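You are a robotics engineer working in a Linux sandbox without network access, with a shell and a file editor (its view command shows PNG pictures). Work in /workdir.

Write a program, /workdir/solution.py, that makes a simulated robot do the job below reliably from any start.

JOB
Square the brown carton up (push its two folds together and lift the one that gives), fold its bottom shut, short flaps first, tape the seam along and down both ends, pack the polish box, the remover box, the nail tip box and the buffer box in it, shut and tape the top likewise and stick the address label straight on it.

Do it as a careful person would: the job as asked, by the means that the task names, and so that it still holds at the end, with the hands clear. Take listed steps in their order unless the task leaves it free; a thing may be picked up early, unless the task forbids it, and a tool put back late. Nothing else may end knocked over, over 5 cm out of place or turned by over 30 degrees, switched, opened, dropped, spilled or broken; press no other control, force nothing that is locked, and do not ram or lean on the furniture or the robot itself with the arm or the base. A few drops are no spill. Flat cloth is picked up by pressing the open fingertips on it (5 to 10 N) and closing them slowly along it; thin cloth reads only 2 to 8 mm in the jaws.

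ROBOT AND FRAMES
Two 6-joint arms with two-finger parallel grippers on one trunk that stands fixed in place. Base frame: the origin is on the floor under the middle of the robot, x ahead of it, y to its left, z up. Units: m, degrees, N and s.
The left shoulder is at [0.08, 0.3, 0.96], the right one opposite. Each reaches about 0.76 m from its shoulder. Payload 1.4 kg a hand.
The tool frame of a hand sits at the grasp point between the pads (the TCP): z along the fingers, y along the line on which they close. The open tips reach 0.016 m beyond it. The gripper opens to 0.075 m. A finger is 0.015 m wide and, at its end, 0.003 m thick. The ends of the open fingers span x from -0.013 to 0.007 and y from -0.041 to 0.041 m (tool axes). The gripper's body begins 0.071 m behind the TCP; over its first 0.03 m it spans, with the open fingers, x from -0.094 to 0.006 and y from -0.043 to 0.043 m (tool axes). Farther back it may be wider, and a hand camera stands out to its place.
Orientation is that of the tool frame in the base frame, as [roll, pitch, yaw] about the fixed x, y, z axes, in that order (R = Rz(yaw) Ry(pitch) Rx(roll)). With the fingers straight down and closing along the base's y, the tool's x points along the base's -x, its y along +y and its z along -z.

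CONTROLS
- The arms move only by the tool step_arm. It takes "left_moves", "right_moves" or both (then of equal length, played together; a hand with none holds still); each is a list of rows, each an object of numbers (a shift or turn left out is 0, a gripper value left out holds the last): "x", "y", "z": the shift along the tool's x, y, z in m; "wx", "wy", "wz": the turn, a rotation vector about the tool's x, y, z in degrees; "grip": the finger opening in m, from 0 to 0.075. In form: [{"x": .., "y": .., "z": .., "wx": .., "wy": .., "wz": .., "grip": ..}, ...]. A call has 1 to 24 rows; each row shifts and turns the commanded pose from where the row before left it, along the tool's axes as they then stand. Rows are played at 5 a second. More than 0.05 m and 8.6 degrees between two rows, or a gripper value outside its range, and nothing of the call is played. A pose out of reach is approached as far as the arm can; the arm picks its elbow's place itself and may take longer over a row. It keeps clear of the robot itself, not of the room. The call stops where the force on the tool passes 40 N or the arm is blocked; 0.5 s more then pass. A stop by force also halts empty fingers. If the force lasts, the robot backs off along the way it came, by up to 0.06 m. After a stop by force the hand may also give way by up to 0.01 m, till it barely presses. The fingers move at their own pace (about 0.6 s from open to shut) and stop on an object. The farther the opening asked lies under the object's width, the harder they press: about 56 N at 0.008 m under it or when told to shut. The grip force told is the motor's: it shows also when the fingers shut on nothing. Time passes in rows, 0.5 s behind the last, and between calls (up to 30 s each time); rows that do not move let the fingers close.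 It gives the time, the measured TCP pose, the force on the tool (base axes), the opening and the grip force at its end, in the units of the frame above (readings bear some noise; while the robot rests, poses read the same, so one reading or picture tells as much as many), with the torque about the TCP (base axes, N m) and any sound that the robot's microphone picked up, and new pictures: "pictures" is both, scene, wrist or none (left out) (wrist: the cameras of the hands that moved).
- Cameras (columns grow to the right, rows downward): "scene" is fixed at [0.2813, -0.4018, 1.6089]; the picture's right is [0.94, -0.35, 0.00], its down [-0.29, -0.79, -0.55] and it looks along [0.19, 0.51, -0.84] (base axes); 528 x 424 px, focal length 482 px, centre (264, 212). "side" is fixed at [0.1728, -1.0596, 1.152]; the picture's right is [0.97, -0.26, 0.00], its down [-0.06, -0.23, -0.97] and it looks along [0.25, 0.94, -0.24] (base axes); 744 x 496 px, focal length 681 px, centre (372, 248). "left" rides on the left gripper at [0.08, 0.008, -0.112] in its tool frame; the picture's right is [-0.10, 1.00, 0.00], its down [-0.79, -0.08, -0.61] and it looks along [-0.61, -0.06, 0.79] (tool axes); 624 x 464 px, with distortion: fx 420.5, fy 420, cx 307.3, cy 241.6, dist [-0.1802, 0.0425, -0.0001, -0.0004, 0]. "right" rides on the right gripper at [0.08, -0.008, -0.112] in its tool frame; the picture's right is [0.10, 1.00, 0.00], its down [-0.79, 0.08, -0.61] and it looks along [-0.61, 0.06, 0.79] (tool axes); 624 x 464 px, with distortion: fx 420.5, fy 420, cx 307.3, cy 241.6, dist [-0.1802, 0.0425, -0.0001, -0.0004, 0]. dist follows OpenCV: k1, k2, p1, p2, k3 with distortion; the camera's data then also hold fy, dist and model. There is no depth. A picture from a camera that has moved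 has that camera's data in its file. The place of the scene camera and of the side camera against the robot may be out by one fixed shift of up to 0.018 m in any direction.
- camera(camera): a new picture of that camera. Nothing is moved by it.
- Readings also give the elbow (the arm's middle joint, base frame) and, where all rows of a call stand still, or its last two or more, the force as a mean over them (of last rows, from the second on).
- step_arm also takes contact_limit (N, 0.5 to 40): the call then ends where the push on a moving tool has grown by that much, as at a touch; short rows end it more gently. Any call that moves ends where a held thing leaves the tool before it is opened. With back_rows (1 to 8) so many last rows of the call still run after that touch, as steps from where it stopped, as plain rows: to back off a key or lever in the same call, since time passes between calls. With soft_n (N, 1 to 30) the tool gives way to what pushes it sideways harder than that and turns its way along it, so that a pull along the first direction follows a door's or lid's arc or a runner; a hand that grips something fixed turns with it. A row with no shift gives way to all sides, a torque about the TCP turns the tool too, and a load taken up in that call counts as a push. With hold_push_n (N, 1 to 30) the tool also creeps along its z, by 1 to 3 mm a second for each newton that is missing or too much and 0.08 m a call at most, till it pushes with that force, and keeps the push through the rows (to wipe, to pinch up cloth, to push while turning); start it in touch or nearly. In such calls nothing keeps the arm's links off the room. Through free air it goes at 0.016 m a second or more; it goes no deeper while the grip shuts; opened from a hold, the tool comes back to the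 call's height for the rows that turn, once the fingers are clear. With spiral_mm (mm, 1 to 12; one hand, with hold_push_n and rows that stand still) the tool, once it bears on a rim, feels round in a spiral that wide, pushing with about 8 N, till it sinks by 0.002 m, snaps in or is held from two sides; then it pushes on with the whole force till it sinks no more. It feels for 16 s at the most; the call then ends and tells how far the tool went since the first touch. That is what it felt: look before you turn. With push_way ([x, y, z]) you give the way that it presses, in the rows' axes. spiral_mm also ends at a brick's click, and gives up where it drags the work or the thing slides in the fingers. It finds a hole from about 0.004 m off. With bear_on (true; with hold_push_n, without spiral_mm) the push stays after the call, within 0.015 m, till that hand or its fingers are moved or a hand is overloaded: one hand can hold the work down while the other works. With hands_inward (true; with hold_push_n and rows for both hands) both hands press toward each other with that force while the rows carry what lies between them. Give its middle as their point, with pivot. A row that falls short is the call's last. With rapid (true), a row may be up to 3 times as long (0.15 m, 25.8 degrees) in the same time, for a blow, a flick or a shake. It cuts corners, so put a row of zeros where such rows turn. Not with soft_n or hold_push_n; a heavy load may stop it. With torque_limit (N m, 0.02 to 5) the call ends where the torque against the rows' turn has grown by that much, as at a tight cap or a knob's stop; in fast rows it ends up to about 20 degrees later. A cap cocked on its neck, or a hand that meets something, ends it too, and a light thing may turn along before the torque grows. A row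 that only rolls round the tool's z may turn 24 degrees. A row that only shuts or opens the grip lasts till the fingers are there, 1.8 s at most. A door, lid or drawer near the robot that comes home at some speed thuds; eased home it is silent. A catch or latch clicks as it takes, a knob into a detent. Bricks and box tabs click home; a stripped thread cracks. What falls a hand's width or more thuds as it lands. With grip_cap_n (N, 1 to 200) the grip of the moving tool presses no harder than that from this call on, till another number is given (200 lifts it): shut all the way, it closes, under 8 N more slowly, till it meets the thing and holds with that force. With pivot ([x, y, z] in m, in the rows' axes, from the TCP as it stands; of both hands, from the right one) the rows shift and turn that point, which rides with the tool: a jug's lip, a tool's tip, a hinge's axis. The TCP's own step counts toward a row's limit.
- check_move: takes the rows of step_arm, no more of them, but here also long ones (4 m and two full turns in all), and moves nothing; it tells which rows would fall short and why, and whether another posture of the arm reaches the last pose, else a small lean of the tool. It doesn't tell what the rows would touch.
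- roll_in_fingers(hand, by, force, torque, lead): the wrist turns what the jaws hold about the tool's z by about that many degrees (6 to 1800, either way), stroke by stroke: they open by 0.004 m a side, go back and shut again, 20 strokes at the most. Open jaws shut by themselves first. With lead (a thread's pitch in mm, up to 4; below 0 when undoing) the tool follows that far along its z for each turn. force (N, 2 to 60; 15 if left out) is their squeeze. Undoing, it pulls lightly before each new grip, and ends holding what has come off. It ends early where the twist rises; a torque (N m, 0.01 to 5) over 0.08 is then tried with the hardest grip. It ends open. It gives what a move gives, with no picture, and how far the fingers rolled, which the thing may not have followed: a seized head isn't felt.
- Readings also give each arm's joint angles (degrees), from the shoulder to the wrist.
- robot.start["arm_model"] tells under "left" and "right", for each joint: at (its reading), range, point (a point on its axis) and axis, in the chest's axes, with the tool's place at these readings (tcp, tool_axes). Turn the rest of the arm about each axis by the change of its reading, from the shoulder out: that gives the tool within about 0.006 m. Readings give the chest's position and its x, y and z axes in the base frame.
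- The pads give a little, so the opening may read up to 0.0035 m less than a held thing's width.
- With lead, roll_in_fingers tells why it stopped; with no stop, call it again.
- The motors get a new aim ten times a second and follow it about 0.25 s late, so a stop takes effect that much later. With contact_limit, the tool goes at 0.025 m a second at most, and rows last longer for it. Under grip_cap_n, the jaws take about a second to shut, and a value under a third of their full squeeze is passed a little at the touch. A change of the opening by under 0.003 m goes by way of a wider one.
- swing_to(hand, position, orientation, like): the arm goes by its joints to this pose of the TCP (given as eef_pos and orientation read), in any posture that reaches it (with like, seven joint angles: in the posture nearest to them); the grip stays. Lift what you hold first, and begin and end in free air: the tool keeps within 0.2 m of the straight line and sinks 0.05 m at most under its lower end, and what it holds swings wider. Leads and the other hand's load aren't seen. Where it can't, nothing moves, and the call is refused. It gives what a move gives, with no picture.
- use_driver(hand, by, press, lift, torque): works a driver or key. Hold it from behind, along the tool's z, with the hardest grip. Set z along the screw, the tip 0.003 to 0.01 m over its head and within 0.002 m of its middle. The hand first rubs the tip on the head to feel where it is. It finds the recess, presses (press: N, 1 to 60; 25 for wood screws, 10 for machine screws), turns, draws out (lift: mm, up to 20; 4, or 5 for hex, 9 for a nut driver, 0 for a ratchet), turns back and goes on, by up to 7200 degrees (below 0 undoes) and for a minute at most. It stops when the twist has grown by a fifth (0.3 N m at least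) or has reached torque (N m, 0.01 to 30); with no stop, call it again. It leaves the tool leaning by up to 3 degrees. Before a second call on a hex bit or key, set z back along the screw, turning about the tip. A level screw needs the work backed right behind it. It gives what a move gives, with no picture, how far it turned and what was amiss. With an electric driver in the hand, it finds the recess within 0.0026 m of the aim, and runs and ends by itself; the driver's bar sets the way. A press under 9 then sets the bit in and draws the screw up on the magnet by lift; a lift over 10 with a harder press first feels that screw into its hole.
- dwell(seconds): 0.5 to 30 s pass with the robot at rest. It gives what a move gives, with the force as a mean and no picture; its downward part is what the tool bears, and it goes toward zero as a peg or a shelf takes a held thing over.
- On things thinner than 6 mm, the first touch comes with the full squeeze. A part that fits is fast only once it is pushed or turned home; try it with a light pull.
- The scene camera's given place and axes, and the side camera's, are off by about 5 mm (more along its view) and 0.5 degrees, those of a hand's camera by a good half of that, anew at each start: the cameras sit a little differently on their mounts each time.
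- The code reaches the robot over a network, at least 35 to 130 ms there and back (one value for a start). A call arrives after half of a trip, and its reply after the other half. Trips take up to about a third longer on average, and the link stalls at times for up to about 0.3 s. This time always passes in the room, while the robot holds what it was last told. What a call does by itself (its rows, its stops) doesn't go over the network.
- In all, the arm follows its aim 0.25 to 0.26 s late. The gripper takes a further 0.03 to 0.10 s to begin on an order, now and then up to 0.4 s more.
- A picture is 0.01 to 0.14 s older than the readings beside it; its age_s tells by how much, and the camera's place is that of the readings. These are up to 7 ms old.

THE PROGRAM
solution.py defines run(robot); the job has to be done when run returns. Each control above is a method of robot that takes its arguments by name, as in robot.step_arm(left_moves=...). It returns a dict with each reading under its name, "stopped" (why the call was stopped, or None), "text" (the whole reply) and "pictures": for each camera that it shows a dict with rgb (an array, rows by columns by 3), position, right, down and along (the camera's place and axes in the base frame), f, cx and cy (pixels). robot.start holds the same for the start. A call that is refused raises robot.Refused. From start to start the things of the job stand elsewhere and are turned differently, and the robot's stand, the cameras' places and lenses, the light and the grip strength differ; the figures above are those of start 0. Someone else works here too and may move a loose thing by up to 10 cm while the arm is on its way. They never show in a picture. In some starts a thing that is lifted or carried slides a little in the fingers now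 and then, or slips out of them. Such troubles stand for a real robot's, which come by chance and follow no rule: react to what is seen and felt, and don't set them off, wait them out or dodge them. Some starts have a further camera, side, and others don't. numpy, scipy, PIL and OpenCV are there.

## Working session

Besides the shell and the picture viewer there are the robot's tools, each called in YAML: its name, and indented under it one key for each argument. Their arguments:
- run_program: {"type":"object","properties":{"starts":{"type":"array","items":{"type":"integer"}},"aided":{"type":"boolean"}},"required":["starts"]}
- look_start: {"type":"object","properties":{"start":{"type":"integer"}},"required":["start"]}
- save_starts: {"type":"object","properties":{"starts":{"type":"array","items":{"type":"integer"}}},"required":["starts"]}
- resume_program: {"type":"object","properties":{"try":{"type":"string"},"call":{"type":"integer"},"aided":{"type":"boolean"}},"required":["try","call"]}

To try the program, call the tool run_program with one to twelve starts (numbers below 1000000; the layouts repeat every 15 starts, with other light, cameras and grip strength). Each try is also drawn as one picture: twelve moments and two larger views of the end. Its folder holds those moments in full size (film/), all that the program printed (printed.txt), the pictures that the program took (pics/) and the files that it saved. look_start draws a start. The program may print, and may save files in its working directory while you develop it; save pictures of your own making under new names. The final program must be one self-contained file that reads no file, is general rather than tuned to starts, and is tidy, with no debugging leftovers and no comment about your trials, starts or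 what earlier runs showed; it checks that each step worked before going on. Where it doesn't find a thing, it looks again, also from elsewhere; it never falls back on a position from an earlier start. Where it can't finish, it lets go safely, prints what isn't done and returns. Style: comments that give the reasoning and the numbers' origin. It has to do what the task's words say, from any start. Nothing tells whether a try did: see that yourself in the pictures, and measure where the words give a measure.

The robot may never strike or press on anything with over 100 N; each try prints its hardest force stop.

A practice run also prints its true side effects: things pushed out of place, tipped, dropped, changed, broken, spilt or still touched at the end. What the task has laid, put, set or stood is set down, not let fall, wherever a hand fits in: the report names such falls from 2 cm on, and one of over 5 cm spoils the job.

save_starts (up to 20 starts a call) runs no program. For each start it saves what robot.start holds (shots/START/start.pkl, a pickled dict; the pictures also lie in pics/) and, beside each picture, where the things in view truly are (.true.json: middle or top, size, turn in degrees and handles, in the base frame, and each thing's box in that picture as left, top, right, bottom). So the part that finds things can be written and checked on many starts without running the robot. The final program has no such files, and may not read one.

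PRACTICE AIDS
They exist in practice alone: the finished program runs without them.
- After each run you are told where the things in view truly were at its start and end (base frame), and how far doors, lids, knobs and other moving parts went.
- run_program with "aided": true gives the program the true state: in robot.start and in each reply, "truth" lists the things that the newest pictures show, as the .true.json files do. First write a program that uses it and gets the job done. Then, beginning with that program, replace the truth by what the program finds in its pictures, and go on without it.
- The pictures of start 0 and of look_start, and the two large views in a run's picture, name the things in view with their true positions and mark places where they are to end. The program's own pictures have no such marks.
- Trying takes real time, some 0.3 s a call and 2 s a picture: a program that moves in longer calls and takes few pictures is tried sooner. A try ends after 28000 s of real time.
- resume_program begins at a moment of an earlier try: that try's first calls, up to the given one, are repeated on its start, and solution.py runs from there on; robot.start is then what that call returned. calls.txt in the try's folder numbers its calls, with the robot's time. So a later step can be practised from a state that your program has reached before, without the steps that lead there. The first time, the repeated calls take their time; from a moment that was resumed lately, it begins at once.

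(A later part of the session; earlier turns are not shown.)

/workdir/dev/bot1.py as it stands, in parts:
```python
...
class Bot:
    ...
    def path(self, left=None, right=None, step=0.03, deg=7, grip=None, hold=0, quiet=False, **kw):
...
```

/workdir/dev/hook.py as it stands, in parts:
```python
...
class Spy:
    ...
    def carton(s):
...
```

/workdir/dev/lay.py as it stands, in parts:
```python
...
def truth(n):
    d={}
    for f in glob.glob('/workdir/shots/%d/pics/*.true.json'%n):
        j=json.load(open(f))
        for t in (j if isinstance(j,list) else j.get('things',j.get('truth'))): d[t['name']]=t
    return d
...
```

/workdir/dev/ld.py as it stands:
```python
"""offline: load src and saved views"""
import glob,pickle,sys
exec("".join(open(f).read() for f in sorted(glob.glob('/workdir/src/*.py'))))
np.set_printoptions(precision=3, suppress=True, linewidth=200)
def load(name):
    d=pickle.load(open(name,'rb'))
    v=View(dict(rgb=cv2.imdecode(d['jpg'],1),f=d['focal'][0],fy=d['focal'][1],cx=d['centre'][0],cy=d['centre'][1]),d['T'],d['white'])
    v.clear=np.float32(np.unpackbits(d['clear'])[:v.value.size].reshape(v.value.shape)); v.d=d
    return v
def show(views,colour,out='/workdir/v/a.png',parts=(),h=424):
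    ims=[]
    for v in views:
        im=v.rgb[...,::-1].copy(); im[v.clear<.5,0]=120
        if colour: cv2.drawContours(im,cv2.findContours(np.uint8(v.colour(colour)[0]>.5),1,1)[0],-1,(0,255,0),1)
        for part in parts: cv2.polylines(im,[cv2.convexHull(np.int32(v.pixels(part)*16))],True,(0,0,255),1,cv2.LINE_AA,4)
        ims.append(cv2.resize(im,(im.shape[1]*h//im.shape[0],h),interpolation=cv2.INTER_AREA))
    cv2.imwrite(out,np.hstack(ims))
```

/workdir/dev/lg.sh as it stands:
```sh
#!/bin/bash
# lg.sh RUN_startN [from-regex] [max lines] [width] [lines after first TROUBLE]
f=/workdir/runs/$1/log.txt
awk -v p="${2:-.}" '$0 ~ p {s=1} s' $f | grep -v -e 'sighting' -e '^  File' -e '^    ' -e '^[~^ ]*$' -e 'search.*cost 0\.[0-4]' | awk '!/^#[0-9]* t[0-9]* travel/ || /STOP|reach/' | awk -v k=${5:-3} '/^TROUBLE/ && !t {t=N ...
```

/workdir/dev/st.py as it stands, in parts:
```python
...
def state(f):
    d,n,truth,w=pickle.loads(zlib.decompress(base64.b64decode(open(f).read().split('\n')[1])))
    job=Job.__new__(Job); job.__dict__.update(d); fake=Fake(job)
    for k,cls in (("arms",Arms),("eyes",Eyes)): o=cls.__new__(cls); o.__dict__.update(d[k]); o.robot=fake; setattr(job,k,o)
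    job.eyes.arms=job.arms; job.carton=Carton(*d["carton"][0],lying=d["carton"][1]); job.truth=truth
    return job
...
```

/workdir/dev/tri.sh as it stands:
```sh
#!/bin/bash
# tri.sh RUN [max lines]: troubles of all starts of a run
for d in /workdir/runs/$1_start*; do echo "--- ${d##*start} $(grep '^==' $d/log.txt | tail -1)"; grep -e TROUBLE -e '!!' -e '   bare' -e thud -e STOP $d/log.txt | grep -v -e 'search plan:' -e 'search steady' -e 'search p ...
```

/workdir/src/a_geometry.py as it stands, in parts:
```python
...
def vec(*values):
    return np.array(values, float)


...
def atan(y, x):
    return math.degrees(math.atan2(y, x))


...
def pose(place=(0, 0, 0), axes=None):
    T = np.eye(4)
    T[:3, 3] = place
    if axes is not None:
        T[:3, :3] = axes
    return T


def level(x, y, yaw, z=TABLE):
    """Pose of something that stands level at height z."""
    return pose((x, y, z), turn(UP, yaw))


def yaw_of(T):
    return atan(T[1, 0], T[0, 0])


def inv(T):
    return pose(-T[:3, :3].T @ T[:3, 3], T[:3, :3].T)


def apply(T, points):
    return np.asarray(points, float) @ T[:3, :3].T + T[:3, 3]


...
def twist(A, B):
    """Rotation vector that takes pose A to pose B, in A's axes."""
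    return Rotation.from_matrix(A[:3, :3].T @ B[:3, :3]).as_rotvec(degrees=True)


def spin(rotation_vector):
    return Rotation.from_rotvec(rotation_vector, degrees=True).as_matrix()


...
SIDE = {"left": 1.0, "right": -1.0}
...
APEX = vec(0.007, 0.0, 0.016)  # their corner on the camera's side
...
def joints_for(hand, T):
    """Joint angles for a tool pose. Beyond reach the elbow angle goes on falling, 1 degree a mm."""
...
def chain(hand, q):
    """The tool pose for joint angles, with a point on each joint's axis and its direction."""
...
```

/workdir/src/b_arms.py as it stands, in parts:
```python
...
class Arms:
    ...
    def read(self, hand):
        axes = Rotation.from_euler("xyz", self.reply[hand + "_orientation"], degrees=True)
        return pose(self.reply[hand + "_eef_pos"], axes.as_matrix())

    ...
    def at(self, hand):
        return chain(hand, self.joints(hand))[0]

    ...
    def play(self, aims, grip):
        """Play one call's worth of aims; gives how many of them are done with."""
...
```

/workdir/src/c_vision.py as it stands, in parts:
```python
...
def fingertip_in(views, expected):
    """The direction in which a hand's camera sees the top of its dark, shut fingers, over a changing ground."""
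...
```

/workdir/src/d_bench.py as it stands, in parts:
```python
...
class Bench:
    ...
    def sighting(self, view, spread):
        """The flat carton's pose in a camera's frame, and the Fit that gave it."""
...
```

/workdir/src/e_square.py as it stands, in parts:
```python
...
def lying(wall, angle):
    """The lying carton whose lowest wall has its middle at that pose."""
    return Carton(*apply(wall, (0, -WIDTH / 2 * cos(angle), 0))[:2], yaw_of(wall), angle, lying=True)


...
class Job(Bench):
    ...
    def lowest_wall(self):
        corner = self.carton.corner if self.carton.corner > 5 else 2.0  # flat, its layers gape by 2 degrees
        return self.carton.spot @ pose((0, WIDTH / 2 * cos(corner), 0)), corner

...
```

run_program:
  starts: [3,5,7,8,10,11]
  aided: true

```text
start 3: the program ran to its end; ended at 219 s after 115 calls; force stops 0; side effects: none; picture: runs/071_start3/film.png
truly, at the start (base frame, m): brown carton middle [0.328, -0.053, 0.742], turned -78.0 degrees; polish box middle [0.563, 0.154, 0.763], turned 85.0 degrees; brown carton inside top [0.287, -0.062, 0.818], turned -78.0 degrees; remover box middle [0.48, 0.161, 0.765], turned 85.0 degrees; nail tip box middle [0.573, 0.276, 0.757], turned 85.0 degrees; buffer box middle [0.491, 0.283, 0.759], turned 85.0 degrees; address label middle [0.377, 0.245, 0.821], turned 85.0 degrees; label feeder middle [0.339, 0.248, 0.783], turned 85.0 degrees; brown carton left wall middle [0.322, -0.024, 0.748], turned to 2.0 degrees (shut 90.0, open 0.0); brown carton back wall middle [0.36, -0.2, 0.751], turned to 178.0 degrees (shut 90.0, open 0.0); brown carton front bottom flap middle [0.244, -0.071, 0.742], turned to 0.0 degrees (shut 90.0, open 0.0); brown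 carton left bottom flap middle [0.241, -0.041, 0.748], turned to 0.0 degrees (shut 90.0, open 0.0); brown carton back bottom flap middle [0.275, -0.218, 0.751], turned to 0.0 degrees (shut 90.0, open 0.0); green work board middle [0.443, 0.219, 0.743], turned 85.0 degrees; brown carton front top flap middle [0.413, -0.035, 0.742], turned to 0.0 degrees (shut 90.0, open 0.0); brown carton left top flap middle [0.402, -0.006, 0.748], turned to 0.0 degrees (shut 90.0, open 0.0)
truly, at the end (base frame, m): brown carton middle [0.263, -0.047, 0.864], turned -89.0 degrees; polish box middle [0.563, 0.154, 0.763], turned 85.0 degrees; brown carton inside top [0.34, -0.045, 0.906], turned -89.0 degrees; remover box middle [0.48, 0.161, 0.765], turned 85.0 degrees; nail tip box middle [0.573, 0.276, 0.757], turned 85.0 degrees; buffer box middle [0.491, 0.283, 0.759], turned 85.0 degrees; address label middle [0.377, 0.244, 0.821], turned 85.0 degrees; brown carton left bottom flap middle [0.338, 0.058, 0.946], turned to 1.2 degrees (shut 90.0, open 0.0); brown carton right bottom flap middle [0.342, -0.154, 0.946], turned to 1.4 degrees (shut 90.0, open 0.0); brown carton front bottom flap middle [0.263, -0.047, 0.95], turned to 0.1 degrees (shut 90.0, open 0.0); brown carton right wall middle [0.342, -0.155, 0.864], turned to 87.8 degrees (shut 90.0, open 0.0); brown carton left wall middle [0.338, 0.059, 0.864], turned to 87.8 degrees (shut 90.0, open 0.0); brown carton back bottom flap middle [0.417, -0.049, 0.95], turned to 0.0 degrees (shut 90.0, open 0.0); brown carton right top flap middle [0.342, -0.155, 0.782], turned to -0.0 degrees (shut 90.0, open 0.0); brown carton left top flap middle [0.338, 0.058, 0.782], turned to 1.4 degrees (shut 90.0, open 0.0); label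 feeder middle [0.339, 0.248, 0.783], turned 85.0 degrees
truly, parts that move: brown carton left wall turns from 90 (shut) to 0 (open) degrees: 2 at the start, 2 to 135 on the way, 87.8 at the end; brown carton back wall turns from 90 (shut) to 0 (open) degrees: 178 at the start, 45 to 178 on the way, 92.2 at the end; brown carton front bottom flap turns from 90 (shut) to 0 (open) degrees: 0 at the start, 0 to 0.1 on the way, 0.1 at the end; brown carton left bottom flap turns from 90 (shut) to 0 (open) degrees: 0 at the start, 0 to 3.3 on the way, 1.2 at the end; brown carton back bottom flap turns from 90 (shut) to 0 (open) degrees: 0 at the start, 0 to 0 on the way, 0 at the end; brown carton front top flap turns from 90 (shut) to 0 (open) degrees: 0 at the start, 0 to 6.9 on the way, 6.9 at the end; brown carton left top flap turns from 90 (shut) to 0 (open) degrees: 0 at the start, 0 to 1.9 on the way, 1.4 at the end; brown carton right bottom flap turns from 90 (shut) to 0 (open) degrees: -0 at the start, -0 to 4.3 on the way, 1.4 at the end
C[ 0.34  -0.048  0.864] y1 p90 r-0 w88 bB0 fB0 lB1 rB1 lT1 rT-0

start 5: the program ran to its end; ended at 233 s after 117 calls; force stops 0; side effects: none; picture: runs/071_start5/film.png
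truly, at the start (base frame, m): brown carton middle [0.482, -0.076, 0.742], turned -98.0 degrees; polish box middle [0.369, 0.24, 0.763], turned -91.0 degrees; brown carton inside top [0.44, -0.07, 0.818], turned -98.0 degrees; remover box middle [0.452, 0.239, 0.765], turned -91.0 degrees; nail tip box middle [0.366, 0.117, 0.757], turned -91.0 degrees; buffer box middle [0.449, 0.116, 0.759], turned -91.0 degrees; address label middle [0.56, 0.162, 0.821], turned -91.0 degrees; brown carton front bottom flap middle [0.396, -0.064, 0.742], turned to 0.0 degrees (shut 90.0, open 0.0); brown carton left bottom flap middle [0.405, -0.034, 0.748], turned to 0.0 degrees (shut 90.0, open 0.0); brown carton back bottom flap middle [0.374, -0.212, 0.751], turned to 0.0 degrees (shut 90.0, open 0.0); brown carton left wall middle [0.486, -0.046, 0.748], turned to 2.0 degrees (shut 90.0, open 0.0); brown carton right bottom flap middle [0.374, -0.242, 0.744], turned to -0.0 degrees (shut 90.0, open 0.0); brown carton back wall middle [0.46, -0.225, 0.751], turned to 178.0 degrees (shut 90.0, open 0.0); green work board middle [0.493, 0.183, 0.743], turned -91.0 degrees; brown carton right wall middle [0.455, -0.255, 0.744], turned to 2.0 degrees (shut 90.0, open 0.0); brown carton left top flap middle [0.568, -0.059, 0.748], turned to 0.0 degrees (shut 90.0, open 0.0)
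truly, at the end (base frame, m): brown carton middle [0.345, -0.08, 0.864], turned -100.0 degrees; polish box middle [0.369, 0.24, 0.763], turned -91.0 degrees; brown carton inside top [0.421, -0.094, 0.906], turned -100.0 degrees; remover box middle [0.452, 0.239, 0.765], turned -91.0 degrees; nail tip box middle [0.366, 0.117, 0.757], turned -91.0 degrees; buffer box middle [0.449, 0.116, 0.759], turned -91.0 degrees; address label middle [0.56, 0.162, 0.821], turned -91.0 degrees; brown carton right bottom flap middle [0.402, -0.199, 0.946], turned to 0.0 degrees (shut 90.0, open 0.0); brown carton left bottom flap middle [0.44, 0.012, 0.946], turned to 0.0 degrees (shut 90.0, open 0.0); brown carton front bottom flap middle [0.345, -0.08, 0.95], turned to 0.2 degrees (shut 90.0, open 0.0); brown carton right wall middle [0.402, -0.199, 0.864], turned to 90.5 degrees (shut 90.0, open 0.0); brown carton left wall middle [0.44, 0.012, 0.864], turned to 90.5 degrees (shut 90.0, open 0.0); brown carton back bottom flap middle [0.497, -0.107, 0.95], turned to 0.1 degrees (shut 90.0, open 0.0); brown carton right top flap middle [0.402, -0.199, 0.782], turned to -0.0 degrees (shut 90.0, open 0.0); brown carton left top flap middle [0.44, 0.012, 0.782], turned to 0.0 degrees (shut 90.0, open 0.0); brown carton back wall middle [0.497, -0.107, 0.864], turned to 89.5 degrees (shut 90.0, open 0.0)
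truly, parts that move: brown carton front bottom flap turns from 90 (shut) to 0 (open) degrees: 0 at the start, 0 to 0.2 on the way, 0.2 at the end; brown carton left bottom flap turns from 90 (shut) to 0 (open) degrees: 0 at the start, 0 to 0 on the way, 0 at the end; brown carton back bottom flap turns from 90 (shut) to 0 (open) degrees: 0 at the start, 0 to 0.1 on the way, 0.1 at the end; brown carton left wall turns from 90 (shut) to 0 (open) degrees: 2 at the start, 2 to 135 on the way, 90.5 at the end; brown carton right bottom flap turns from 90 (shut) to 0 (open) degrees: -0 at the start, -0 to 0.1 on the way, 0 at the end; brown carton back wall turns from 90 (shut) to 0 (open) degrees: 178 at the start, 45 to 178 on the way, 89.5 at the end; brown carton right wall turns from 90 (shut) to 0 (open) degrees: 2 at the start, 2 to 135 on the way, 90.5 at the end; brown carton left top flap turns from 90 (shut) to 0 (open) degrees: 0 at the start, 0 to 0 on the way, 0 at the end
C[ 0.421 -0.093  0.864] y-10 p90 r0 w90 bB0 fB0 lB0 rB0 lT0 rT-0

start 7: the program ran to its end; ended at 105 s after 61 calls; force stops 0; side effects: order gun is still touched; picture: runs/071_start7/film.png
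truly, at the start (base frame, m): brown carton middle [0.502, -0.121, 0.742], turned -67.0 degrees; polish box middle [0.523, 0.099, 0.763], turned 9.0 degrees; brown carton inside top [0.464, -0.137, 0.818], turned -67.0 degrees; remover box middle [0.51, 0.181, 0.765], turned 9.0 degrees; nail tip box middle [0.645, 0.119, 0.757], turned 9.0 degrees; buffer box middle [0.632, 0.201, 0.759], turned 9.0 degrees; address label middle [0.567, 0.302, 0.821], turned 9.0 degrees; brown carton left bottom flap middle [0.415, -0.125, 0.748], turned to 0.0 degrees (shut 90.0, open 0.0); brown carton front bottom flap middle [0.423, -0.154, 0.742], turned to 0.0 degrees (shut 90.0, open 0.0); brown carton left wall middle [0.491, -0.093, 0.748], turned to 2.0 degrees (shut 90.0, open 0.0); brown carton back bottom flap middle [0.481, -0.292, 0.751], turned to 0.0 degrees (shut 90.0, open 0.0); brown carton right bottom flap middle [0.496, -0.319, 0.744], turned to -0.0 degrees (shut 90.0, open 0.0); brown carton left top flap middle [0.567, -0.061, 0.748], turned to 0.0 degrees (shut 90.0, open 0.0); brown carton back wall middle [0.561, -0.259, 0.751], turned to 178.0 degrees (shut 90.0, open 0.0); green work board middle [0.558, 0.232, 0.743], turned 9.0 degrees; brown carton front top flap middle [0.582, -0.087, 0.742], turned to 0.0 degrees (shut 90.0, open 0.0)
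truly, at the end (base frame, m): brown carton middle [0.502, -0.121, 0.742], turned -67.0 degrees; polish box middle [0.523, 0.099, 0.763], turned 9.0 degrees; brown carton inside top [0.464, -0.137, 0.818], turned -67.0 degrees; remover box middle [0.51, 0.181, 0.765], turned 9.0 degrees; nail tip box middle [0.645, 0.119, 0.757], turned 9.0 degrees; buffer box middle [0.632, 0.201, 0.759], turned 9.0 degrees; address label middle [0.567, 0.302, 0.821], turned 9.0 degrees; red tape gun middle [0.663, -0.522, 0.889], turned -11.0 degrees; brown work board middle [0.541, -0.498, 0.743], turned -97.0 degrees; pink towel middle [0.812, -0.629, 0.767], its own corners [[0.76, -0.537, 0.743], [0.849, -0.632, 0.742], [0.732, -0.716, 0.746], [0.868, -0.516, 0.743]], 21% lying open; green work board middle [0.558, 0.232, 0.743], turned 9.0 degrees; label feeder middle [0.561, 0.339, 0.783], turned 9.0 degrees; brown carton right bottom flap middle [0.496, -0.319, 0.744], turned to -0.0 degrees (shut 90.0, open 0.0); brown carton left wall middle [0.491, -0.093, 0.748], turned to 2.0 degrees (shut 90.0, open 0.0); brown carton back bottom flap middle [0.481, -0.292, 0.751], turned to 0.0 degrees (shut 90.0, open 0.0); brown carton back wall middle [0.561, -0.259, 0.751], turned to 178.0 degrees (shut 90.0, open 0.0)
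truly, parts that move: brown carton left bottom flap turns from 90 (shut) to 0 (open) degrees: 0 at the start, 0 to 0 on the way, 0 at the end; brown carton front bottom flap turns from 90 (shut) to 0 (open) degrees: 0 at the start, 0 to 0 on the way, 0 at the end; brown carton left wall turns from 90 (shut) to 0 (open) degrees: 2 at the start, 2 to 2 on the way, 2 at the end; brown carton back bottom flap turns from 90 (shut) to 0 (open) degrees: 0 at the start, 0 to 0 on the way, 0 at the end; brown carton right bottom flap turns from 90 (shut) to 0 (open) degrees: -0 at the start, -0 to -0 on the way, -0 at the end; brown carton left top flap turns from 90 (shut) to 0 (open) degrees: 0 at the start, 0 to 0 on the way, 0 at the end; brown carton back wall turns from 90 (shut) to 0 (open) degrees: 178 at the start, 178 to 178 on the way, 178 at the end; brown carton front top flap turns from 90 (shut) to 0 (open) degrees: 0 at the start, 0 to 0 on the way, 0 at the end
FAILED probe(job,7) Trouble('stopped in row 8 (right hand): the arm was blocked; the commanded pose is now the measured 
C[ 0.531 -0.19   0.747] y23 p-1 r-0 w2 bB0 rB-0

start 8: the program ran to its end; ended at 228 s after 113 calls; force stops 0; side effects: none; picture: runs/071_start8/film.png
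truly, at the start (base frame, m): brown carton middle [0.408, -0.027, 0.742], turned -79.0 degrees; polish box middle [0.51, 0.195, 0.763], turned 72.0 degrees; brown carton inside top [0.367, -0.035, 0.818], turned -79.0 degrees; remover box middle [0.431, 0.22, 0.765], turned 72.0 degrees; nail tip box middle [0.548, 0.312, 0.757], turned 72.0 degrees; buffer box middle [0.469, 0.337, 0.759], turned 72.0 degrees; address label middle [0.35, 0.326, 0.821], turned 72.0 degrees; label feeder middle [0.313, 0.337, 0.783], turned 72.0 degrees; green work board middle [0.408, 0.286, 0.743], turned 72.0 degrees; brown carton left bottom flap middle [0.321, -0.014, 0.748], turned to 0.0 degrees (shut 90.0, open 0.0); brown carton front bottom flap middle [0.323, -0.044, 0.742], turned to 0.0 degrees (shut 90.0, open 0.0); brown carton left wall middle [0.402, 0.002, 0.748], turned to 2.0 degrees (shut 90.0, open 0.0); brown carton back bottom flap middle [0.352, -0.191, 0.751], turned to 0.0 degrees (shut 90.0, open 0.0); brown carton left top flap middle [0.483, 0.018, 0.748], turned to 0.0 degrees (shut 90.0, open 0.0); brown carton right bottom flap middle [0.362, -0.22, 0.744], turned to -0.0 degrees (shut 90.0, open 0.0); brown carton back wall middle [0.437, -0.174, 0.751], turned to 178.0 degrees (shut 90.0, open 0.0)
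truly, at the end (base frame, m): brown carton middle [0.275, -0.058, 0.864], turned -99.0 degrees; polish box middle [0.51, 0.195, 0.763], turned 72.0 degrees; brown carton inside top [0.351, -0.07, 0.906], turned -99.0 degrees; remover box middle [0.431, 0.22, 0.765], turned 72.0 degrees; nail tip box middle [0.548, 0.312, 0.757], turned 72.0 degrees; buffer box middle [0.469, 0.337, 0.759], turned 72.0 degrees; address label middle [0.35, 0.326, 0.821], turned 72.0 degrees; brown carton right bottom flap middle [0.334, -0.172, 0.946], turned to 1.4 degrees (shut 90.0, open 0.0); brown carton left bottom flap middle [0.368, 0.038, 0.946], turned to 0.0 degrees (shut 90.0, open 0.0); brown carton front bottom flap middle [0.275, -0.058, 0.95], turned to 0.2 degrees (shut 90.0, open 0.0); brown carton right wall middle [0.335, -0.173, 0.864], turned to 91.9 degrees (shut 90.0, open 0.0); brown carton left wall middle [0.368, 0.038, 0.864], turned to 91.9 degrees (shut 90.0, open 0.0); brown carton back bottom flap middle [0.428, -0.078, 0.95], turned to 0.0 degrees (shut 90.0, open 0.0); brown carton right top flap middle [0.334, -0.173, 0.782], turned to -0.0 degrees (shut 90.0, open 0.0); brown carton left top flap middle [0.368, 0.038, 0.782], turned to 0.0 degrees (shut 90.0, open 0.0); brown carton back wall middle [0.428, -0.078, 0.864], turned to 88.1 degrees (shut 90.0, open 0.0)
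truly, parts that move: brown carton left bottom flap turns from 90 (shut) to 0 (open) degrees: 0 at the start, 0 to 0 on the way, 0 at the end; brown carton front bottom flap turns from 90 (shut) to 0 (open) degrees: 0 at the start, 0 to 0.2 on the way, 0.2 at the end; brown carton left wall turns from 90 (shut) to 0 (open) degrees: 2 at the start, 2 to 135.1 on the way, 91.9 at the end; brown carton back bottom flap turns from 90 (shut) to 0 (open) degrees: 0 at the start, 0 to 0 on the way, 0 at the end; brown carton left top flap turns from 90 (shut) to 0 (open) degrees: 0 at the start, 0 to 0 on the way, 0 at the end; brown carton right bottom flap turns from 90 (shut) to 0 (open) degrees: -0 at the start, -0 to 2.8 on the way, 1.4 at the end; brown carton back wall turns from 90 (shut) to 0 (open) degrees: 178 at the start, 45 to 178 on the way, 88.1 at the end; brown carton right wall turns from 90 (shut) to 0 (open) degrees: 2 at the start, 2 to 135.1 on the way, 91.9 at the end
C[ 0.351 -0.068  0.864] y-9 p90 r0 w92 bB0 fB0 lB0 rB1 lT0 rT-0

start 10: the program ran to its end; ended at 210 s after 100 calls; force stops 0; side effects: none; picture: runs/071_start10/film.png
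truly, at the start (base frame, m): polish box middle [0.396, 0.402, 0.763], turned -91.0 degrees; brown carton inside top [0.485, 0.03, 0.818], turned -107.0 degrees; remover box middle [0.479, 0.4, 0.765], turned -91.0 degrees; nail tip box middle [0.394, 0.279, 0.757], turned -91.0 degrees; buffer box middle [0.477, 0.277, 0.759], turned -91.0 degrees; address label middle [0.588, 0.323, 0.821], turned -91.0 degrees; brown carton back bottom flap middle [0.398, -0.099, 0.751], turned to 0.0 degrees (shut 90.0, open 0.0); brown carton front bottom flap middle [0.443, 0.044, 0.742], turned to 0.0 degrees (shut 90.0, open 0.0); brown carton left bottom flap middle [0.456, 0.071, 0.748], turned to 0.0 degrees (shut 90.0, open 0.0); brown carton right bottom flap middle [0.393, -0.129, 0.744], turned to -0.0 degrees (shut 90.0, open 0.0); green work board middle [0.52, 0.345, 0.743], turned -91.0 degrees; brown carton back wall middle [0.481, -0.125, 0.751], turned to 178.0 degrees (shut 90.0, open 0.0); brown carton left wall middle [0.535, 0.046, 0.748], turned to 2.0 degrees (shut 90.0, open 0.0); brown carton right wall middle [0.472, -0.154, 0.744], turned to 2.0 degrees (shut 90.0, open 0.0); label feeder middle [0.626, 0.323, 0.783], turned -91.0 degrees; brown carton back top flap middle [0.563, -0.151, 0.751], turned to 0.0 degrees (shut 90.0, open 0.0)
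truly, at the end (base frame, m): brown carton middle [0.326, -0.008, 0.864], turned -94.0 degrees; polish box middle [0.396, 0.402, 0.763], turned -91.0 degrees; brown carton inside top [0.402, -0.014, 0.906], turned -94.0 degrees; remover box middle [0.479, 0.4, 0.765], turned -91.0 degrees; nail tip box middle [0.394, 0.279, 0.757], turned -91.0 degrees; buffer box middle [0.477, 0.277, 0.759], turned -91.0 degrees; address label middle [0.588, 0.323, 0.821], turned -91.0 degrees; brown carton right bottom flap middle [0.394, -0.117, 0.946], turned to -0.0 degrees (shut 90.0, open 0.0); brown carton left bottom flap middle [0.411, 0.096, 0.946], turned to 0.0 degrees (shut 90.0, open 0.0); brown carton front bottom flap middle [0.326, -0.008, 0.95], turned to 0.1 degrees (shut 90.0, open 0.0); brown carton right wall middle [0.394, -0.117, 0.864], turned to 92.1 degrees (shut 90.0, open 0.0); brown carton left wall middle [0.411, 0.096, 0.864], turned to 92.1 degrees (shut 90.0, open 0.0); brown carton back bottom flap middle [0.479, -0.014, 0.95], turned to 0.0 degrees (shut 90.0, open 0.0); brown carton right top flap middle [0.394, -0.117, 0.782], turned to -0.0 degrees (shut 90.0, open 0.0); brown carton left top flap middle [0.411, 0.096, 0.782], turned to 0.0 degrees (shut 90.0, open 0.0); brown carton back wall middle [0.479, -0.014, 0.864], turned to 87.9 degrees (shut 90.0, open 0.0)
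truly, parts that move: brown carton back bottom flap turns from 90 (shut) to 0 (open) degrees: 0 at the start, 0 to 0 on the way, 0 at the end; brown carton front bottom flap turns from 90 (shut) to 0 (open) degrees: 0 at the start, 0 to 0.1 on the way, 0.1 at the end; brown carton left bottom flap turns from 90 (shut) to 0 (open) degrees: 0 at the start, 0 to 0 on the way, 0 at the end; brown carton right bottom flap turns from 90 (shut) to 0 (open) degrees: -0 at the start, -0 to -0 on the way, -0 at the end; brown carton back wall turns from 90 (shut) to 0 (open) degrees: 178 at the start, 45 to 178 on the way, 87.9 at the end; brown carton left wall turns from 90 (shut) to 0 (open) degrees: 2 at the start, 2 to 135 on the way, 92.1 at the end; brown carton right wall turns from 90 (shut) to 0 (open) degrees: 2 at the start, 2 to 135 on the way, 92.1 at the end; brown carton back top flap turns from 90 (shut) to 0 (open) degrees: 0 at the start, 0 to 0 on the way, 0 at the end
C[ 0.402 -0.011  0.864] y-4 p90 r0 w92 bB0 fB0 lB0 rB-0 lT0 rT-0

start 11: the program ran to its end; ended at 242 s after 128 calls; force stops 0; side effects: none; picture: runs/071_start11/film.png
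truly, at the start (base frame, m): brown carton middle [0.425, -0.09, 0.742], turned -90.0 degrees; polish box middle [0.625, 0.177, 0.763], turned 89.0 degrees; brown carton inside top [0.382, -0.09, 0.818], turned -90.0 degrees; remover box middle [0.542, 0.179, 0.765], turned 89.0 degrees; nail tip box middle [0.629, 0.3, 0.757], turned 89.0 degrees; buffer box middle [0.546, 0.302, 0.759], turned 89.0 degrees; address label middle [0.434, 0.257, 0.821], turned 89.0 degrees; brown carton left bottom flap middle [0.342, -0.06, 0.748], turned to 0.0 degrees (shut 90.0, open 0.0); brown carton front bottom flap middle [0.338, -0.09, 0.742], turned to 0.0 degrees (shut 90.0, open 0.0); brown carton left wall middle [0.425, -0.06, 0.748], turned to 2.0 degrees (shut 90.0, open 0.0); brown carton back bottom flap middle [0.338, -0.24, 0.751], turned to 0.0 degrees (shut 90.0, open 0.0); label feeder middle [0.396, 0.258, 0.783], turned 89.0 degrees; brown carton back wall middle [0.425, -0.24, 0.751], turned to 178.0 degrees (shut 90.0, open 0.0); brown carton right bottom flap middle [0.342, -0.27, 0.744], turned to -0.0 degrees (shut 90.0, open 0.0); brown carton right wall middle [0.425, -0.27, 0.744], turned to 2.0 degrees (shut 90.0, open 0.0); brown carton left top flap middle [0.507, -0.06, 0.748], turned to 0.0 degrees (shut 90.0, open 0.0)
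truly, at the end (base frame, m): brown carton middle [0.273, -0.007, 0.864], turned -83.0 degrees; polish box middle [0.625, 0.177, 0.763], turned 89.0 degrees; brown carton inside top [0.35, 0.003, 0.906], turned -83.0 degrees; remover box middle [0.542, 0.179, 0.765], turned 89.0 degrees; nail tip box middle [0.629, 0.3, 0.757], turned 89.0 degrees; buffer box middle [0.546, 0.302, 0.759], turned 89.0 degrees; address label middle [0.434, 0.257, 0.821], turned 89.0 degrees; brown carton left bottom flap middle [0.337, 0.106, 0.946], turned to -0.2 degrees (shut 90.0, open 0.0); brown carton right bottom flap middle [0.363, -0.105, 0.946], turned to 1.4 degrees (shut 90.0, open 0.0); brown carton front bottom flap middle [0.274, -0.007, 0.95], turned to 0.5 degrees (shut 90.0, open 0.0); brown carton right wall middle [0.363, -0.106, 0.864], turned to 87.5 degrees (shut 90.0, open 0.0); brown carton left wall middle [0.337, 0.106, 0.864], turned to 87.5 degrees (shut 90.0, open 0.0); brown carton back bottom flap middle [0.427, 0.006, 0.95], turned to 0.1 degrees (shut 90.0, open 0.0); brown carton right top flap middle [0.363, -0.106, 0.782], turned to -0.0 degrees (shut 90.0, open 0.0); brown carton left top flap middle [0.337, 0.106, 0.782], turned to 0.0 degrees (shut 90.0, open 0.0); brown carton back wall middle [0.427, 0.006, 0.864], turned to 92.5 degrees (shut 90.0, open 0.0)
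truly, parts that move: brown carton left bottom flap turns from 90 (shut) to 0 (open) degrees: 0 at the start, -0.2 to 0 on the way, -0.2 at the end; brown carton front bottom flap turns from 90 (shut) to 0 (open) degrees: 0 at the start, 0 to 0.5 on the way, 0.5 at the end; brown carton left wall turns from 90 (shut) to 0 (open) degrees: 2 at the start, 2 to 135 on the way, 87.5 at the end; brown carton back bottom flap turns from 90 (shut) to 0 (open) degrees: 0 at the start, 0 to 0.1 on the way, 0.1 at the end; brown carton back wall turns from 90 (shut) to 0 (open) degrees: 178 at the start, 45 to 178 on the way, 92.5 at the end; brown carton right bottom flap turns from 90 (shut) to 0 (open) degrees: -0 at the start, -0 to 3.9 on the way, 1.4 at the end; brown carton right wall turns from 90 (shut) to 0 (open) degrees: 2 at the start, 2 to 135.1 on the way, 87.5 at the end; brown carton left top flap turns from 90 (shut) to 0 (open) degrees: 0 at the start, 0 to 0 on the way, 0 at the end
C[ 0.35  -0.     0.864] y7 p90 r0 w88 bB0 fB0 lB-0 rB1 lT0 rT-0
```

```bash
cd /workdir; dev/tri.sh 071; for s in 3 5 7 8 10 11; do echo "-- $s"; grep -e ' G(' -e '  grip' runs/071_start$s/log.txt | grep -o -e 'G([^)]*)' -e 'grip.*' | tr '\n' ' '; echo; grep 'red m' runs/071_start$s/log.txt | sed -n '4p;$p' | sed 's/.*true//' | tr '\n' ' '; echo; grep tip_over runs/071_start$s/log.txt | grep '^#.*tip_over:[0-9]*<turn' | grep -o ' y-*[0-9]* p.* w[0-9]*' | tr '\n' ';'; grep 'search plan:.*<approach' runs/071_start$s/log.txt | tail -1 | cut -d' ' -f6-; done; dev/lg.sh 071_start7 'grip' 12 150
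```

```text
--- 10 == stand_bottom_up (call 86)
--- 11 == stand_bottom_up (call 114)
TROUBLE open_folds:1252 the fold did not give
--- 3 == stand_bottom_up (call 102)
--- 5 == stand_bottom_up (call 103)
TROUBLE open_folds:1252 the fold did not give
--- 7 == probe(job,7) (call 48)
#61 t105 put_gun_back:1569 R[.601 -.54 .986] e[-8 0 -35] F[-1 1 -2] w22 G(-18 -13 -13 a-49) STOP 8 (right hand): the arm was block
TROUBLE put_gun_back:1569 8 (right hand): the arm was blocked
--- 8 == stand_bottom_up (call 99)
-- 3
G(-12 -4 -6 a89) grip 5.7 G(-9 -4 -3 a41) G(-6 -2 4 a-5) G(-9 -2 11 a-47) grip 7.1 G(-9 -3 10 a-46) G(-10 -3 12 a-47) G(-10 -3 11 a-47) G(-10 -3 11 a-46) G(-10 -4 11 a-46) G(-10 -2 3 a58) G(-15 -3 3 a97) G(-15 -3 3 a97) 
 ([0.227, -0.467, 0.775], 2.0)  ([0.244, -0.469, 0.775], 1.0) 
 y7 p-0 r-0 w87; y-3 p68 r4 w93; y-3 p78 r3 w90; y-3 p82 r2 w89; y1 p90 r0 w88;0.328 -0.049 -0.977 -34 38 38 cost 9.85 !! 2.7s
-- 5
G(-6 1 -5 a64) grip 5.7 G(-4 1 5 a27) G(-3 3 15 a-11) G(-8 5 22 a-46) grip 5.9 G(-8 5 22 a-46) G(-9 5 22 a-46) G(-8 4 23 a-46) G(-8 5 22 a-46) G(-8 5 22 a-46) G(-6 3 8 a39) G(-9 3 1 a71) G(-8 3 1 a71) 
 ([0.377, -0.471, 0.775], -3.0)  ([0.396, -0.474, 0.775], -3.0) 
 y-8 p0 r0 w90; y-11 p77 r3 w90; y-11 p89 r4 w90; y-11 p90 r1 w90; y-10 p90 r0 w90;0.419 -0.0911 -8.92 -63.2 38 31.8 cost 1.14 2.1s
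-- 7
G(-30 -11 -3 a64) grip 4.9 G(-24 -11 -6 a26) G(-20 -12 -10 a-14) G(-18 -10 -13 a-50) grip 7.0 G(-18 -10 -12 a-50) G(-20 -11 -10 a-50) G(-18 -13 -13 a-49) 
 ([0.43, -0.497, 0.775], -7.0)  ([0.43, -0.497, 0.775], -7.0) 
-- 8
G(-0 -1 -6 a87) grip 7.0 G(5 0 2 a39) G(4 2 13 a-5) G(-1 3 22 a-47) grip 7.1 G(-2 3 23 a-46) G(-2 2 23 a-47) G(-1 2 23 a-47) G(-2 1 22 a-47) G(-2 1 22 a-47) G(4 1 5 a53) G(0 1 0 a91) G(0 1 0 a91) 
 ([0.285, -0.457, 0.775], 8.0)  ([0.3, -0.459, 0.775], 7.0) 
 y11 p-0 r0 w90; y-1 p57 r2 w91; y-9 p88 r1 w91; y-9 p90 r0 w92; y-9 p90 r-0 w92;0.351 -0.0642 -6.09 -44 30.9 38 cost 2.27 !! 2.7s
-- 10
G(2 0 -4 a64) grip 8.1 G(5 -0 8 a26) G(3 1 18 a-11) G(-2 3 27 a-44) grip 8.0 G(-3 3 26 a-45) G(-4 3 27 a-45) G(-3 3 26 a-45) G(-3 3 26 a-45) G(-3 3 26 a-45) G(5 2 8 a39) G(2 2 -1 a72) G(2 2 -1 a72) 
 ([0.383, -0.422, 0.775], -8.0)  ([0.397, -0.426, 0.775], -9.0) 
 y-19 p-0 r-0 w90; y-10 p57 r1 w92; y-5 p89 r0 w92; y-5 p90 r-0 w93; y-4 p90 r-0 w92;0.406 -0.00925 -1.28 -56.1 28.5 33.3 cost 0.04 2.3s
-- 11
G(-10 -9 -7 a74) grip 9.1 G(-5 -9 -3 a31) G(-3 -8 3 a-10) G(-6 -7 9 a-46) grip 7.5 G(-6 -8 9 a-47) G(-7 -8 9 a-47) G(-7 -8 9 a-47) G(-6 -9 9 a-46) G(-7 -9 9 a-46) G(-4 -7 1 a36) G(-5 -7 -1 a72) G(-6 -8 -1 a72) 
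 ([0.34, -0.472, 0.775], 0.0)  ([0.354, -0.48, 0.775], -1.0) 
 y-1 p-0 r-0 w90; y4 p57 r1 w88; y7 p88 r2 w87; y7 p90 r1 w87; y7 p90 r-0 w88;0.349 -0.00605 4.23 -51.3 17 38 cost 1.72 !! 2.2s
 grip 4.9
#54 take_gun:2154 R[.425 -.511 .869] e[-3 1 -5] F[2 -2 -4] w22 G(-24 -11 -6 a26) | C[.532 -.19 .747] y23 p-1 w2 
#55 take_gun:2154 R[.493 -.52 .947] e[-2 2 -7] w22 G(-20 -12 -10 a-14) | C[.531 -.19 .747] y23 p-1 w2 
#56 take_gun:2154 R[.582 -.536 .987] e[-3 -1 -10] w22 G(-18 -10 -13 a-50) 
 grip 7.0
#57 take_gun:2156 R[.583 -.536 .988] e[-3 0 -9] w22 G(-18 -10 -12 a-50) 
#58 take_gun:2156 R[.586 -.537 1.034] e[-3 1 -20] F[4 -2 -4] w22 G(-20 -11 -10 a-50) | C[.532 -.191 .745] y23 p0 r1 w2 
#60 follow:786 R[.606 -.541 1.046] e[-4 0 -19] F[-2 1 -4] w22 
#61 put_gun_back:1569 R[.601 -.54 .986] e[-8 0 -35] w22 G(-18 -13 -13 a-49) | C[.531 -.19 .747] y23 p-1 w2 STOP stopped in row 8 (right hand): the arm
TROUBLE put_gun_back:1569 stopped in row 8 (right hand): the arm was blocked; the commanded pose is now the measured one
<run_path>.Trouble: stopped in row 8 (right hand): the arm was blocked; the commanded pose is now the measured one
```

```bash
cd /workdir; grep -e fit runs/071_start7/log.txt | sed -E 's/<[a-z_]+:[0-9]+//; s/true.*//' | head -18 | cut -c1-120; python3 - <<'E'
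exec(open('/workdir/dev/st.py').read())
np.set_printoptions(precision=1,suppress=True,linewidth=200)
for f in sorted(glob.glob('runs/071_*/state_survey.txt')+glob.glob('runs/067_*/state_survey.txt')):
    j=state(f); T=j.truth
    wall=j.lowest_wall()[0]; 
    print(f[5:16].ljust(12),'L',j.arms.offset['left'],'R',j.arms.offset['right'],'cart',np.int32(1000*(wall[:2,3]-T['brown carton']['centre'][:2])),'gun',np.int32(1000*(j.places['gun'][:2,3]-T['red tape gun']['handles'][0][:2])),'box',np.int32(1000*(j.places['polish box'][:2,3]-T['polish box']['centre'][:2])))
E
```

```text
   fit1 fit_carton:873 card m0.99 0.526 -0.177 22.8 0.2s 
   fit2 sighting:917 card m1.00 -0.011 -0.020 0.006 -2.8 1.7 2.5 0.2s 
   fit3 sighting:917 card m1.00 -0.012 -0.022 0.004 -3.1 1.6 2.4 0.2s 
   fit4 sighting:917 card m1.00 -0.005 -0.019 0.009 -1.9 0.6 2.5 0.1s 
   fit5 sighting:917 card m1.00 -0.001 -0.017 0.011 -2.1 1.3 2.3 0.1s 
   fit6 sighting:917 card m0.99 0.003 -0.016 0.007 -1.1 0.8 2.3 0.1s 
   fit7 sighting:917 card m1.00 0.004 -0.017 0.009 -1.2 0.5 2.5 0.1s 
   fit8 sighting:917 card m1.00 0.038 -0.003 0.022 -0.3 -6.6 -1.6 0.2s 
   fit9 sighting:917 card m1.00 0.022 0.017 0.038 3.1 -8.2 -0.6 0.1s 
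   fit10 sighting:917 card m1.00 0.037 -0.020 0.020 -3.2 -9.4 -1.5 0.1s 
   fit11 sighting:917 card m1.00 0.016 -0.028 0.054 -3.7 -7.6 -0.0 0.2s 
   fit12 sighting:917 card m1.00 0.020 -0.046 0.015 -5.6 -6.7 -1.0 0.2s 
   fit13 sighting:917 card m1.00 0.033 -0.041 0.020 -5.0 -5.3 -2.0 0.2s 
   fit14 fit_carton:873 card m0.99 0.526 -0.177 22.9 0.1s 
   fit15 sighting:917 card m0.99 0.020 0.008 0.002 -0.2 -0.1 0.7 0.2s 
   fit16 sighting:917 card m0.99 0.007 0.001 0.005 -0.3 -0.0 0.6 0.2s 
   fit17 seek:997 green m0.75 0.496 0.201 -43.6 0.1s 
   fit18 seek:997 green m0.45 0.522 0.219 -67.4 0.1s 
067_start1/  L [-0.5  0.   0.3  0.9 -1.2  0.4] R [-0.6 -0.3 -0.   1.4 -0.5  5. ] cart [-3  0] gun [-7  0] box [-8  0]
067_start10  L [-0.4 -0.2 -0.2  0.4  0.7  0.2] R [ 0.3 -0.2 -0.1 -1.6  0.5 -0.2] cart [3 3] gun [-2  2] box [0 5]
067_start11  L [ 0.4  0.2  0.2 -1.2 -0.9 -1.4] R [-0.  -0.2 -0.1  1.1  2.5 -0.2] cart [-1 -6] gun [-8 -8] box [-3 -9]
067_start12  L [ 0.2 -0.1 -0.3 -1.   0.7  1.2] R [ 0.2 -0.5 -0.3 -0.1  0.8 -2.4] cart [ 3 -2] gun [-9 -4] box [5 0]
067_start13  L [ 0.7  0.  -0.5 -1.8  2.3 -0.2] R [-0.4 -0.1 -0.3 -0.3 -1.9  3.3] cart [4 5] gun [2 1] box [3 4]
067_start14  L [ 0.2  0.2 -0.5 -1.3  0.9  0.5] R [ 0.1 -0.1 -0.1 -1.8 -0.2 -1.2] cart [6 2] gun [-7  0] box [3 0]
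067_start3/  L [-0.5  0.   0.7  2.2 -0.4  0.4] R [ 0.2 -0.4  0.1  1.6  1.7  0.8] cart [-7 -1] gun [-12  -3] box [-15   4]
067_start5/  L [-1.   0.   0.4  2.1 -0.1  0.7] R [ 0.2 -0.4 -0.1  0.2 -1.1 -2.6] cart [-4  1] gun [-8  2] box [-5  6]
067_start7/  L [ 1.2 -0.2  0.9  1.7  0.3 -3.3] R [-1.   0.3  1.8  6.7 -1.5 -0.5] cart [-20  -3] gun [-37 -10] box [-21  -7]
067_start8/  L [-0.2 -0.   0.3  1.1  1.9 -2.7] R [ 0.3 -0.2 -0.5 -0.4 -0.8 -0.5] cart [0 5] gun [-9  0] box [-5 12]
067_start9/  L [-1.1  0.1  0.5  2.  -1.6 -1.6] R [-0.7 -0.3  0.   0.3 -2.6  2.4] cart [-5  5] gun [-3  5] box [-9  8]
071_start10  L [-0.3 -0.2 -0.2  0.4  0.8  0.3] R [ 0.3 -0.2 -0.2 -1.6  0.5 -0.2] cart [3 3] gun [-2  3] box [0 5]
071_start11  L [ 0.4  0.2  0.1 -1.2 -0.9 -1.5] R [ 0.  -0.3 -0.   1.   2.6 -0. ] cart [-1 -6] gun [-8 -7] box [-3 -9]
071_start3/  L [-0.5  0.   0.7  2.2 -0.4  0.4] R [ 0.1 -0.4  0.1  1.5  1.7  0.8] cart [-7 -2] gun [-12  -4] box [-7  5]
071_start5/  L [-1.   0.1  0.3  2.2  0.   0.9] R [ 0.2 -0.4 -0.1  0.1 -1.1 -2.7] cart [-3  2] gun [-5  2] box [-6  6]
071_start7/  L [ 1.2 -0.3  1.   1.7  0.3 -3.3] R [-1.   0.3  1.8  6.6 -1.6 -0.6] cart [-20  -3] gun [-37 -10] box [-20  -5]
071_start8/  L [-0.2  0.   0.2  1.2  1.9 -2.7] R [ 0.3 -0.2 -0.5 -0.4 -0.7 -0.5] cart [0 4] gun [-8  0] box [-3 12]
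```

```bash
cd /workdir; cat dev/ld.py; cat > dev/x9.py <<'E'
exec(open('/workdir/dev/st.py').read())
np.set_printoptions(precision=1,suppress=True,linewidth=200)
def data(run):
    P=lambda f:pickle.load(open(run+'/'+f,'rb'))
    spot=level(*P('fit001.pkl')['values'][:3]); sights=[]; mount={}; tips={}; vs={'left':[],'right':[]}
    j=state(run+'/state_survey.txt'); j.carton=j.carton.at(spot)
    for i in range(2,14):
        f=P('fit%03d.pkl'%i); d=P(f['views'][0]); hand=f['views'][0].split('_')[1][:-4]; v=load(run+'/'+f['views'][0]); vs[hand].append(v)
        seen,fit=j.sighting(v,[.03]*3+[4]*3); mount[hand]=inv(d['at'][hand])@d['T']
        sights.append((hand,joints_for(hand,d['at'][hand]),seen,fit.covariance))
        if len(vs[hand])==6: tips[hand]=fingertip_in(vs[hand],apply(d['at'][hand],APEX))
    c=j.truth['brown carton']; K=d['K']; true=lying(level(*c['centre'][:2],atan(-K[0,1],K[1,1])),2).spot
    return dict(spot=spot,sights=sights,mount=mount,tips=tips,true=true)
import os
if not os.path.exists('v/cal.pkl'): pickle.dump({r[5:]:data(r) for r in sorted(glob.glob('runs/067_*')+glob.glob('runs/065_start[246]'))},open('v/cal.pkl','wb'))
D=pickle.load(open('v/cal.pkl','rb'))
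def calib(d,usual=(0.6,0.6,1,1.5,1.5,2.5),play=(.002,.4),fix=False,robust=.35,prior=None):
    usual=vec(*usual,.003,.003,.003,.3,.3,.3); t=vec(*d['true'][:2,3],yaw_of(d['true'])); g=vec(*d['spot'][:2,3],yaw_of(d['spot']))
    W=[np.linalg.cholesky(np.linalg.inv(c+np.diag([play[0]]*3+[play[1]]*3)**2)).T for *_,c in d['sights']]
    def misfit(x,raw=False):
        spot=level(*x[:3]); terms=[x[3:]]; R=[]
        better={h:(e[:6],d['mount'][h]@pose(e[6:9],spin(e[9:]))) for h,e in zip(SIDE,x[3:].reshape(2,-1)*usual)}
        for (h,q,seen,_),w in zip(d['sights'],W):
            found=chain(h,q+better[h][0])[0]@better[h][1]@seen; r=vec(*apply(inv(spot),found[:3,3]),*twist(spot,found)); R.append(r*[1e3,1e3,1e3,1,1,1]); terms.append(w@r)
        if raw: return np.array(R)
        for h,(_,m) in better.items():
            a=apply(inv(m),APEX); terms.append((a[:2]/a[2]-d['tips'][h])/.003)
        out=terms[:1]+[t_/(1+t_@t_/12)**robust for t_ in terms[1:]]
        if fix: out.append((x[:3]-t)/[.0005,.0005,.2])
        if prior: out.append((x[:3]-g)/prior)
        return np.concatenate(out)
    r=least_squares(misfit,[*g,*np.zeros(24)],x_scale='jac'); x=r.x
    return (x[:3]-t)*[1e3,1e3,1],x[3:].reshape(2,-1)*usual,misfit(x,True),2*r.cost,np.sqrt(np.diag(np.linalg.inv(r.jac.T@r.jac)))[:3]*[1e3,1e3,1]
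if __name__=='__main__':
  for n,d in D.items():
    e,o,R,c,sd=calib(d); _,o2,R2,c2,_=calib(d,usual=(1,1,2,3,3,4),fix=True)
    print(n.ljust(11),e,sd,'rms',np.sqrt((R**2).mean(0)),'| L',o2[0,:6],'R',o2[1,:6],'rms',np.sqrt((R2**2).mean(0))[:3],'scene',1e3*(d['spot']-d['true'])[:2,3])
E
python3 dev/x9.py | sed -E 's/ +/ /g; s/\b0\././g'
```

```text
"""offline: load src and saved views"""
import glob,pickle,sys
exec("".join(open(f).read() for f in sorted(glob.glob('/workdir/src/*.py'))))
np.set_printoptions(precision=3, suppress=True, linewidth=200)
def load(name):
    d=pickle.load(open(name,'rb'))
    v=View(dict(rgb=cv2.imdecode(d['jpg'],1),f=d['focal'][0],fy=d['focal'][1],cx=d['centre'][0],cy=d['centre'][1]),d['T'],d['white'])
    v.clear=np.float32(np.unpackbits(d['clear'])[:v.value.size].reshape(v.value.shape)); v.d=d
    return v
def show(views,colour,out='/workdir/v/a.png',parts=(),h=424):
    ims=[]
    for v in views:
        im=v.rgb[...,::-1].copy(); im[v.clear<.5,0]=120
        if colour: cv2.drawContours(im,cv2.findContours(np.uint8(v.colour(colour)[0]>.5),1,1)[0],-1,(0,255,0),1)
        for part in parts: cv2.polylines(im,[cv2.convexHull(np.int32(v.pixels(part)*16))],True,(0,0,255),1,cv2.LINE_AA,4)
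        ims.append(cv2.resize(im,(im.shape[1]*h//im.shape[0],h),interpolation=cv2.INTER_AREA))
    cv2.imwrite(out,np.hstack(ims))Traceback (most recent call last):
  File "/workdir/dev/x9.py", line 35, in <module>
    for n,d in D.items():
               ^^^^^^^
AttributeError: 'list' object has no attribute 'items'
```

```bash
cd /workdir; sed -i 's#v/cal.pkl#v/cal2.pkl#g' dev/x9.py; python3 dev/x9.py | sed -E 's/ +/ /g; s/\b0\././g'
```

```text
065_start2 [-2.6 -6.1 -1.5] [2.6 3.7 .8] rms [1.9 2.5 1.1 .3 .6 .3] | L [-.2 -. -. -.9 -1.4 4.5] R [-.4 .2 -.2 .7 -.1 -1.4] rms [1.8 2.2 1.2] scene [-4.8 21. ]
065_start4 [ 1.3 -3.2 -.4] [2.6 3.1 .7] rms [2.3 1. 1.7 .4 .6 .3] | L [-.9 -.1 .6 1. -.1 4.8] R [ .1 -.3 -.2 -.8 1.1 2.5] rms [2.3 1. 1.6] scene [-2.5 11.4]
065_start6 [-2.7 -5.1 -1.1] [3. 3. .9] rms [1.6 1.6 1. .3 .3 .3] | L [-.1 -.1 .7 -.8 -.6 1.1] R [ .3 -.2 -.1 1. 1.5 -1. ] rms [1.6 2. 1.3] scene [ 5.9 -.9]
067_start1 [-4.2 .7 -.7] [2.6 3.6 .8] rms [3. 3.5 1.3 .4 .7 .3] | L [-.8 .1 .1 .7 -1.2 .7] R [-.9 -.2 -.4 1.3 -.5 4.3] rms [3. 3.6 1.3] scene [.8 7.8]
067_start10 [5.5 3.3 1.3] [2.8 3.5 .8] rms [2.2 1.5 1.3 .3 .4 .2] | L [ .1 -.2 -.1 .5 .6 -.5] R [ .5 -.7 .6 -1.5 .6 1. ] rms [2.6 1.6 1.7] scene [15.6 6.9]
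067_start11 [-3. -6.5 -1.3] [2.6 3.1 .7] rms [1.1 2.2 1.3 .3 .4 .2] | L [-. .1 .6 -1.3 -.8 -.7] R [ .7 . -.5 .9 2.6 -.8] rms [1.3 2.5 1.6] scene [-15.5 -3.3]
067_start12 [ 2.3 -1.8 -.8] [2.9 3.3 .8] rms [1.5 .7 1. .4 .4 .2] | L [ .4 -.2 -.1 -.8 .9 2.1] R [ .5 -.8 .1 -.1 .8 -2.8] rms [1.5 .9 1.2] scene [-11.8 6.1]
067_start13 [ 3.6 5.7 -.6] [3.1 3.6 .9] rms [1.5 4.2 2. .3 .9 .2] | L [ 1.6 .1 -.5 -2.1 2.7 1.1] R [-1.1 -.3 -.1 .1 -1.8 2.2] rms [1.6 4. 1.8] scene [ 1.8 -5.9]
067_start14 [6.2 2.7 . ] [2.9 3.6 .8] rms [1.4 2.9 1.4 .4 .7 .4] | L [ .9 .3 -.7 -.9 1. 1.1] R [ .2 -.4 .5 -1.6 -.2 -1.2] rms [1.8 2.9 2.3] scene [ 8.4 -10.8]
067_start3 [-7.4 -1.8 .2] [2.7 2.6 .8] rms [1.4 1.3 1.5 .3 .4 .3] | L [-1.3 .2 .3 2.3 -.3 -.6] R [ .2 -. -.8 1.6 2. 1.1] rms [1.6 1.3 1.5] scene [-5.9 10.4]
067_start5 [-3.5 1.7 .5] [2.7 3.4 .8] rms [2.2 4.5 1.4 .4 .8 .3] | L [-1.3 .2 . 2. -.2 -.1] R [-.2 -.5 -.1 -. -1.1 -2.5] rms [2. 4.8 1.4] scene [-7.4 13.6]
067_start7 [-23. -4.6 -1.8] [2.8 3.4 .7] rms [2.7 3.2 3.4 .7 .9 .5] | L [-.2 .4 -.3 1.4 .7 -3.1] R [-1.3 1.2 .4 4.9 -1.3 -2.3] rms [5.3 5.6 5.9] scene [-5.7 12.8]
067_start8 [1.3 5.4 1. ] [2.6 2.9 .7] rms [3.1 1.4 1.3 .5 .4 .4] | L [ .3 .1 -. 1.1 2. -3.2] R [-.2 -.4 -.3 -.2 -.7 -. ] rms [3.4 1.7 1.7] scene [10.7 18. ]
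067_start9 [-4.2 5.5 1.1] [2.8 3.3 .8] rms [1.7 1.6 1.6 .2 .7 .1] | L [-1.5 .2 .2 1.6 -1.8 -3. ] R [-1.7 -.4 .1 .1 -2.7 2.5] rms [1.5 1.7 1.1] scene [-4. 1.8]
```

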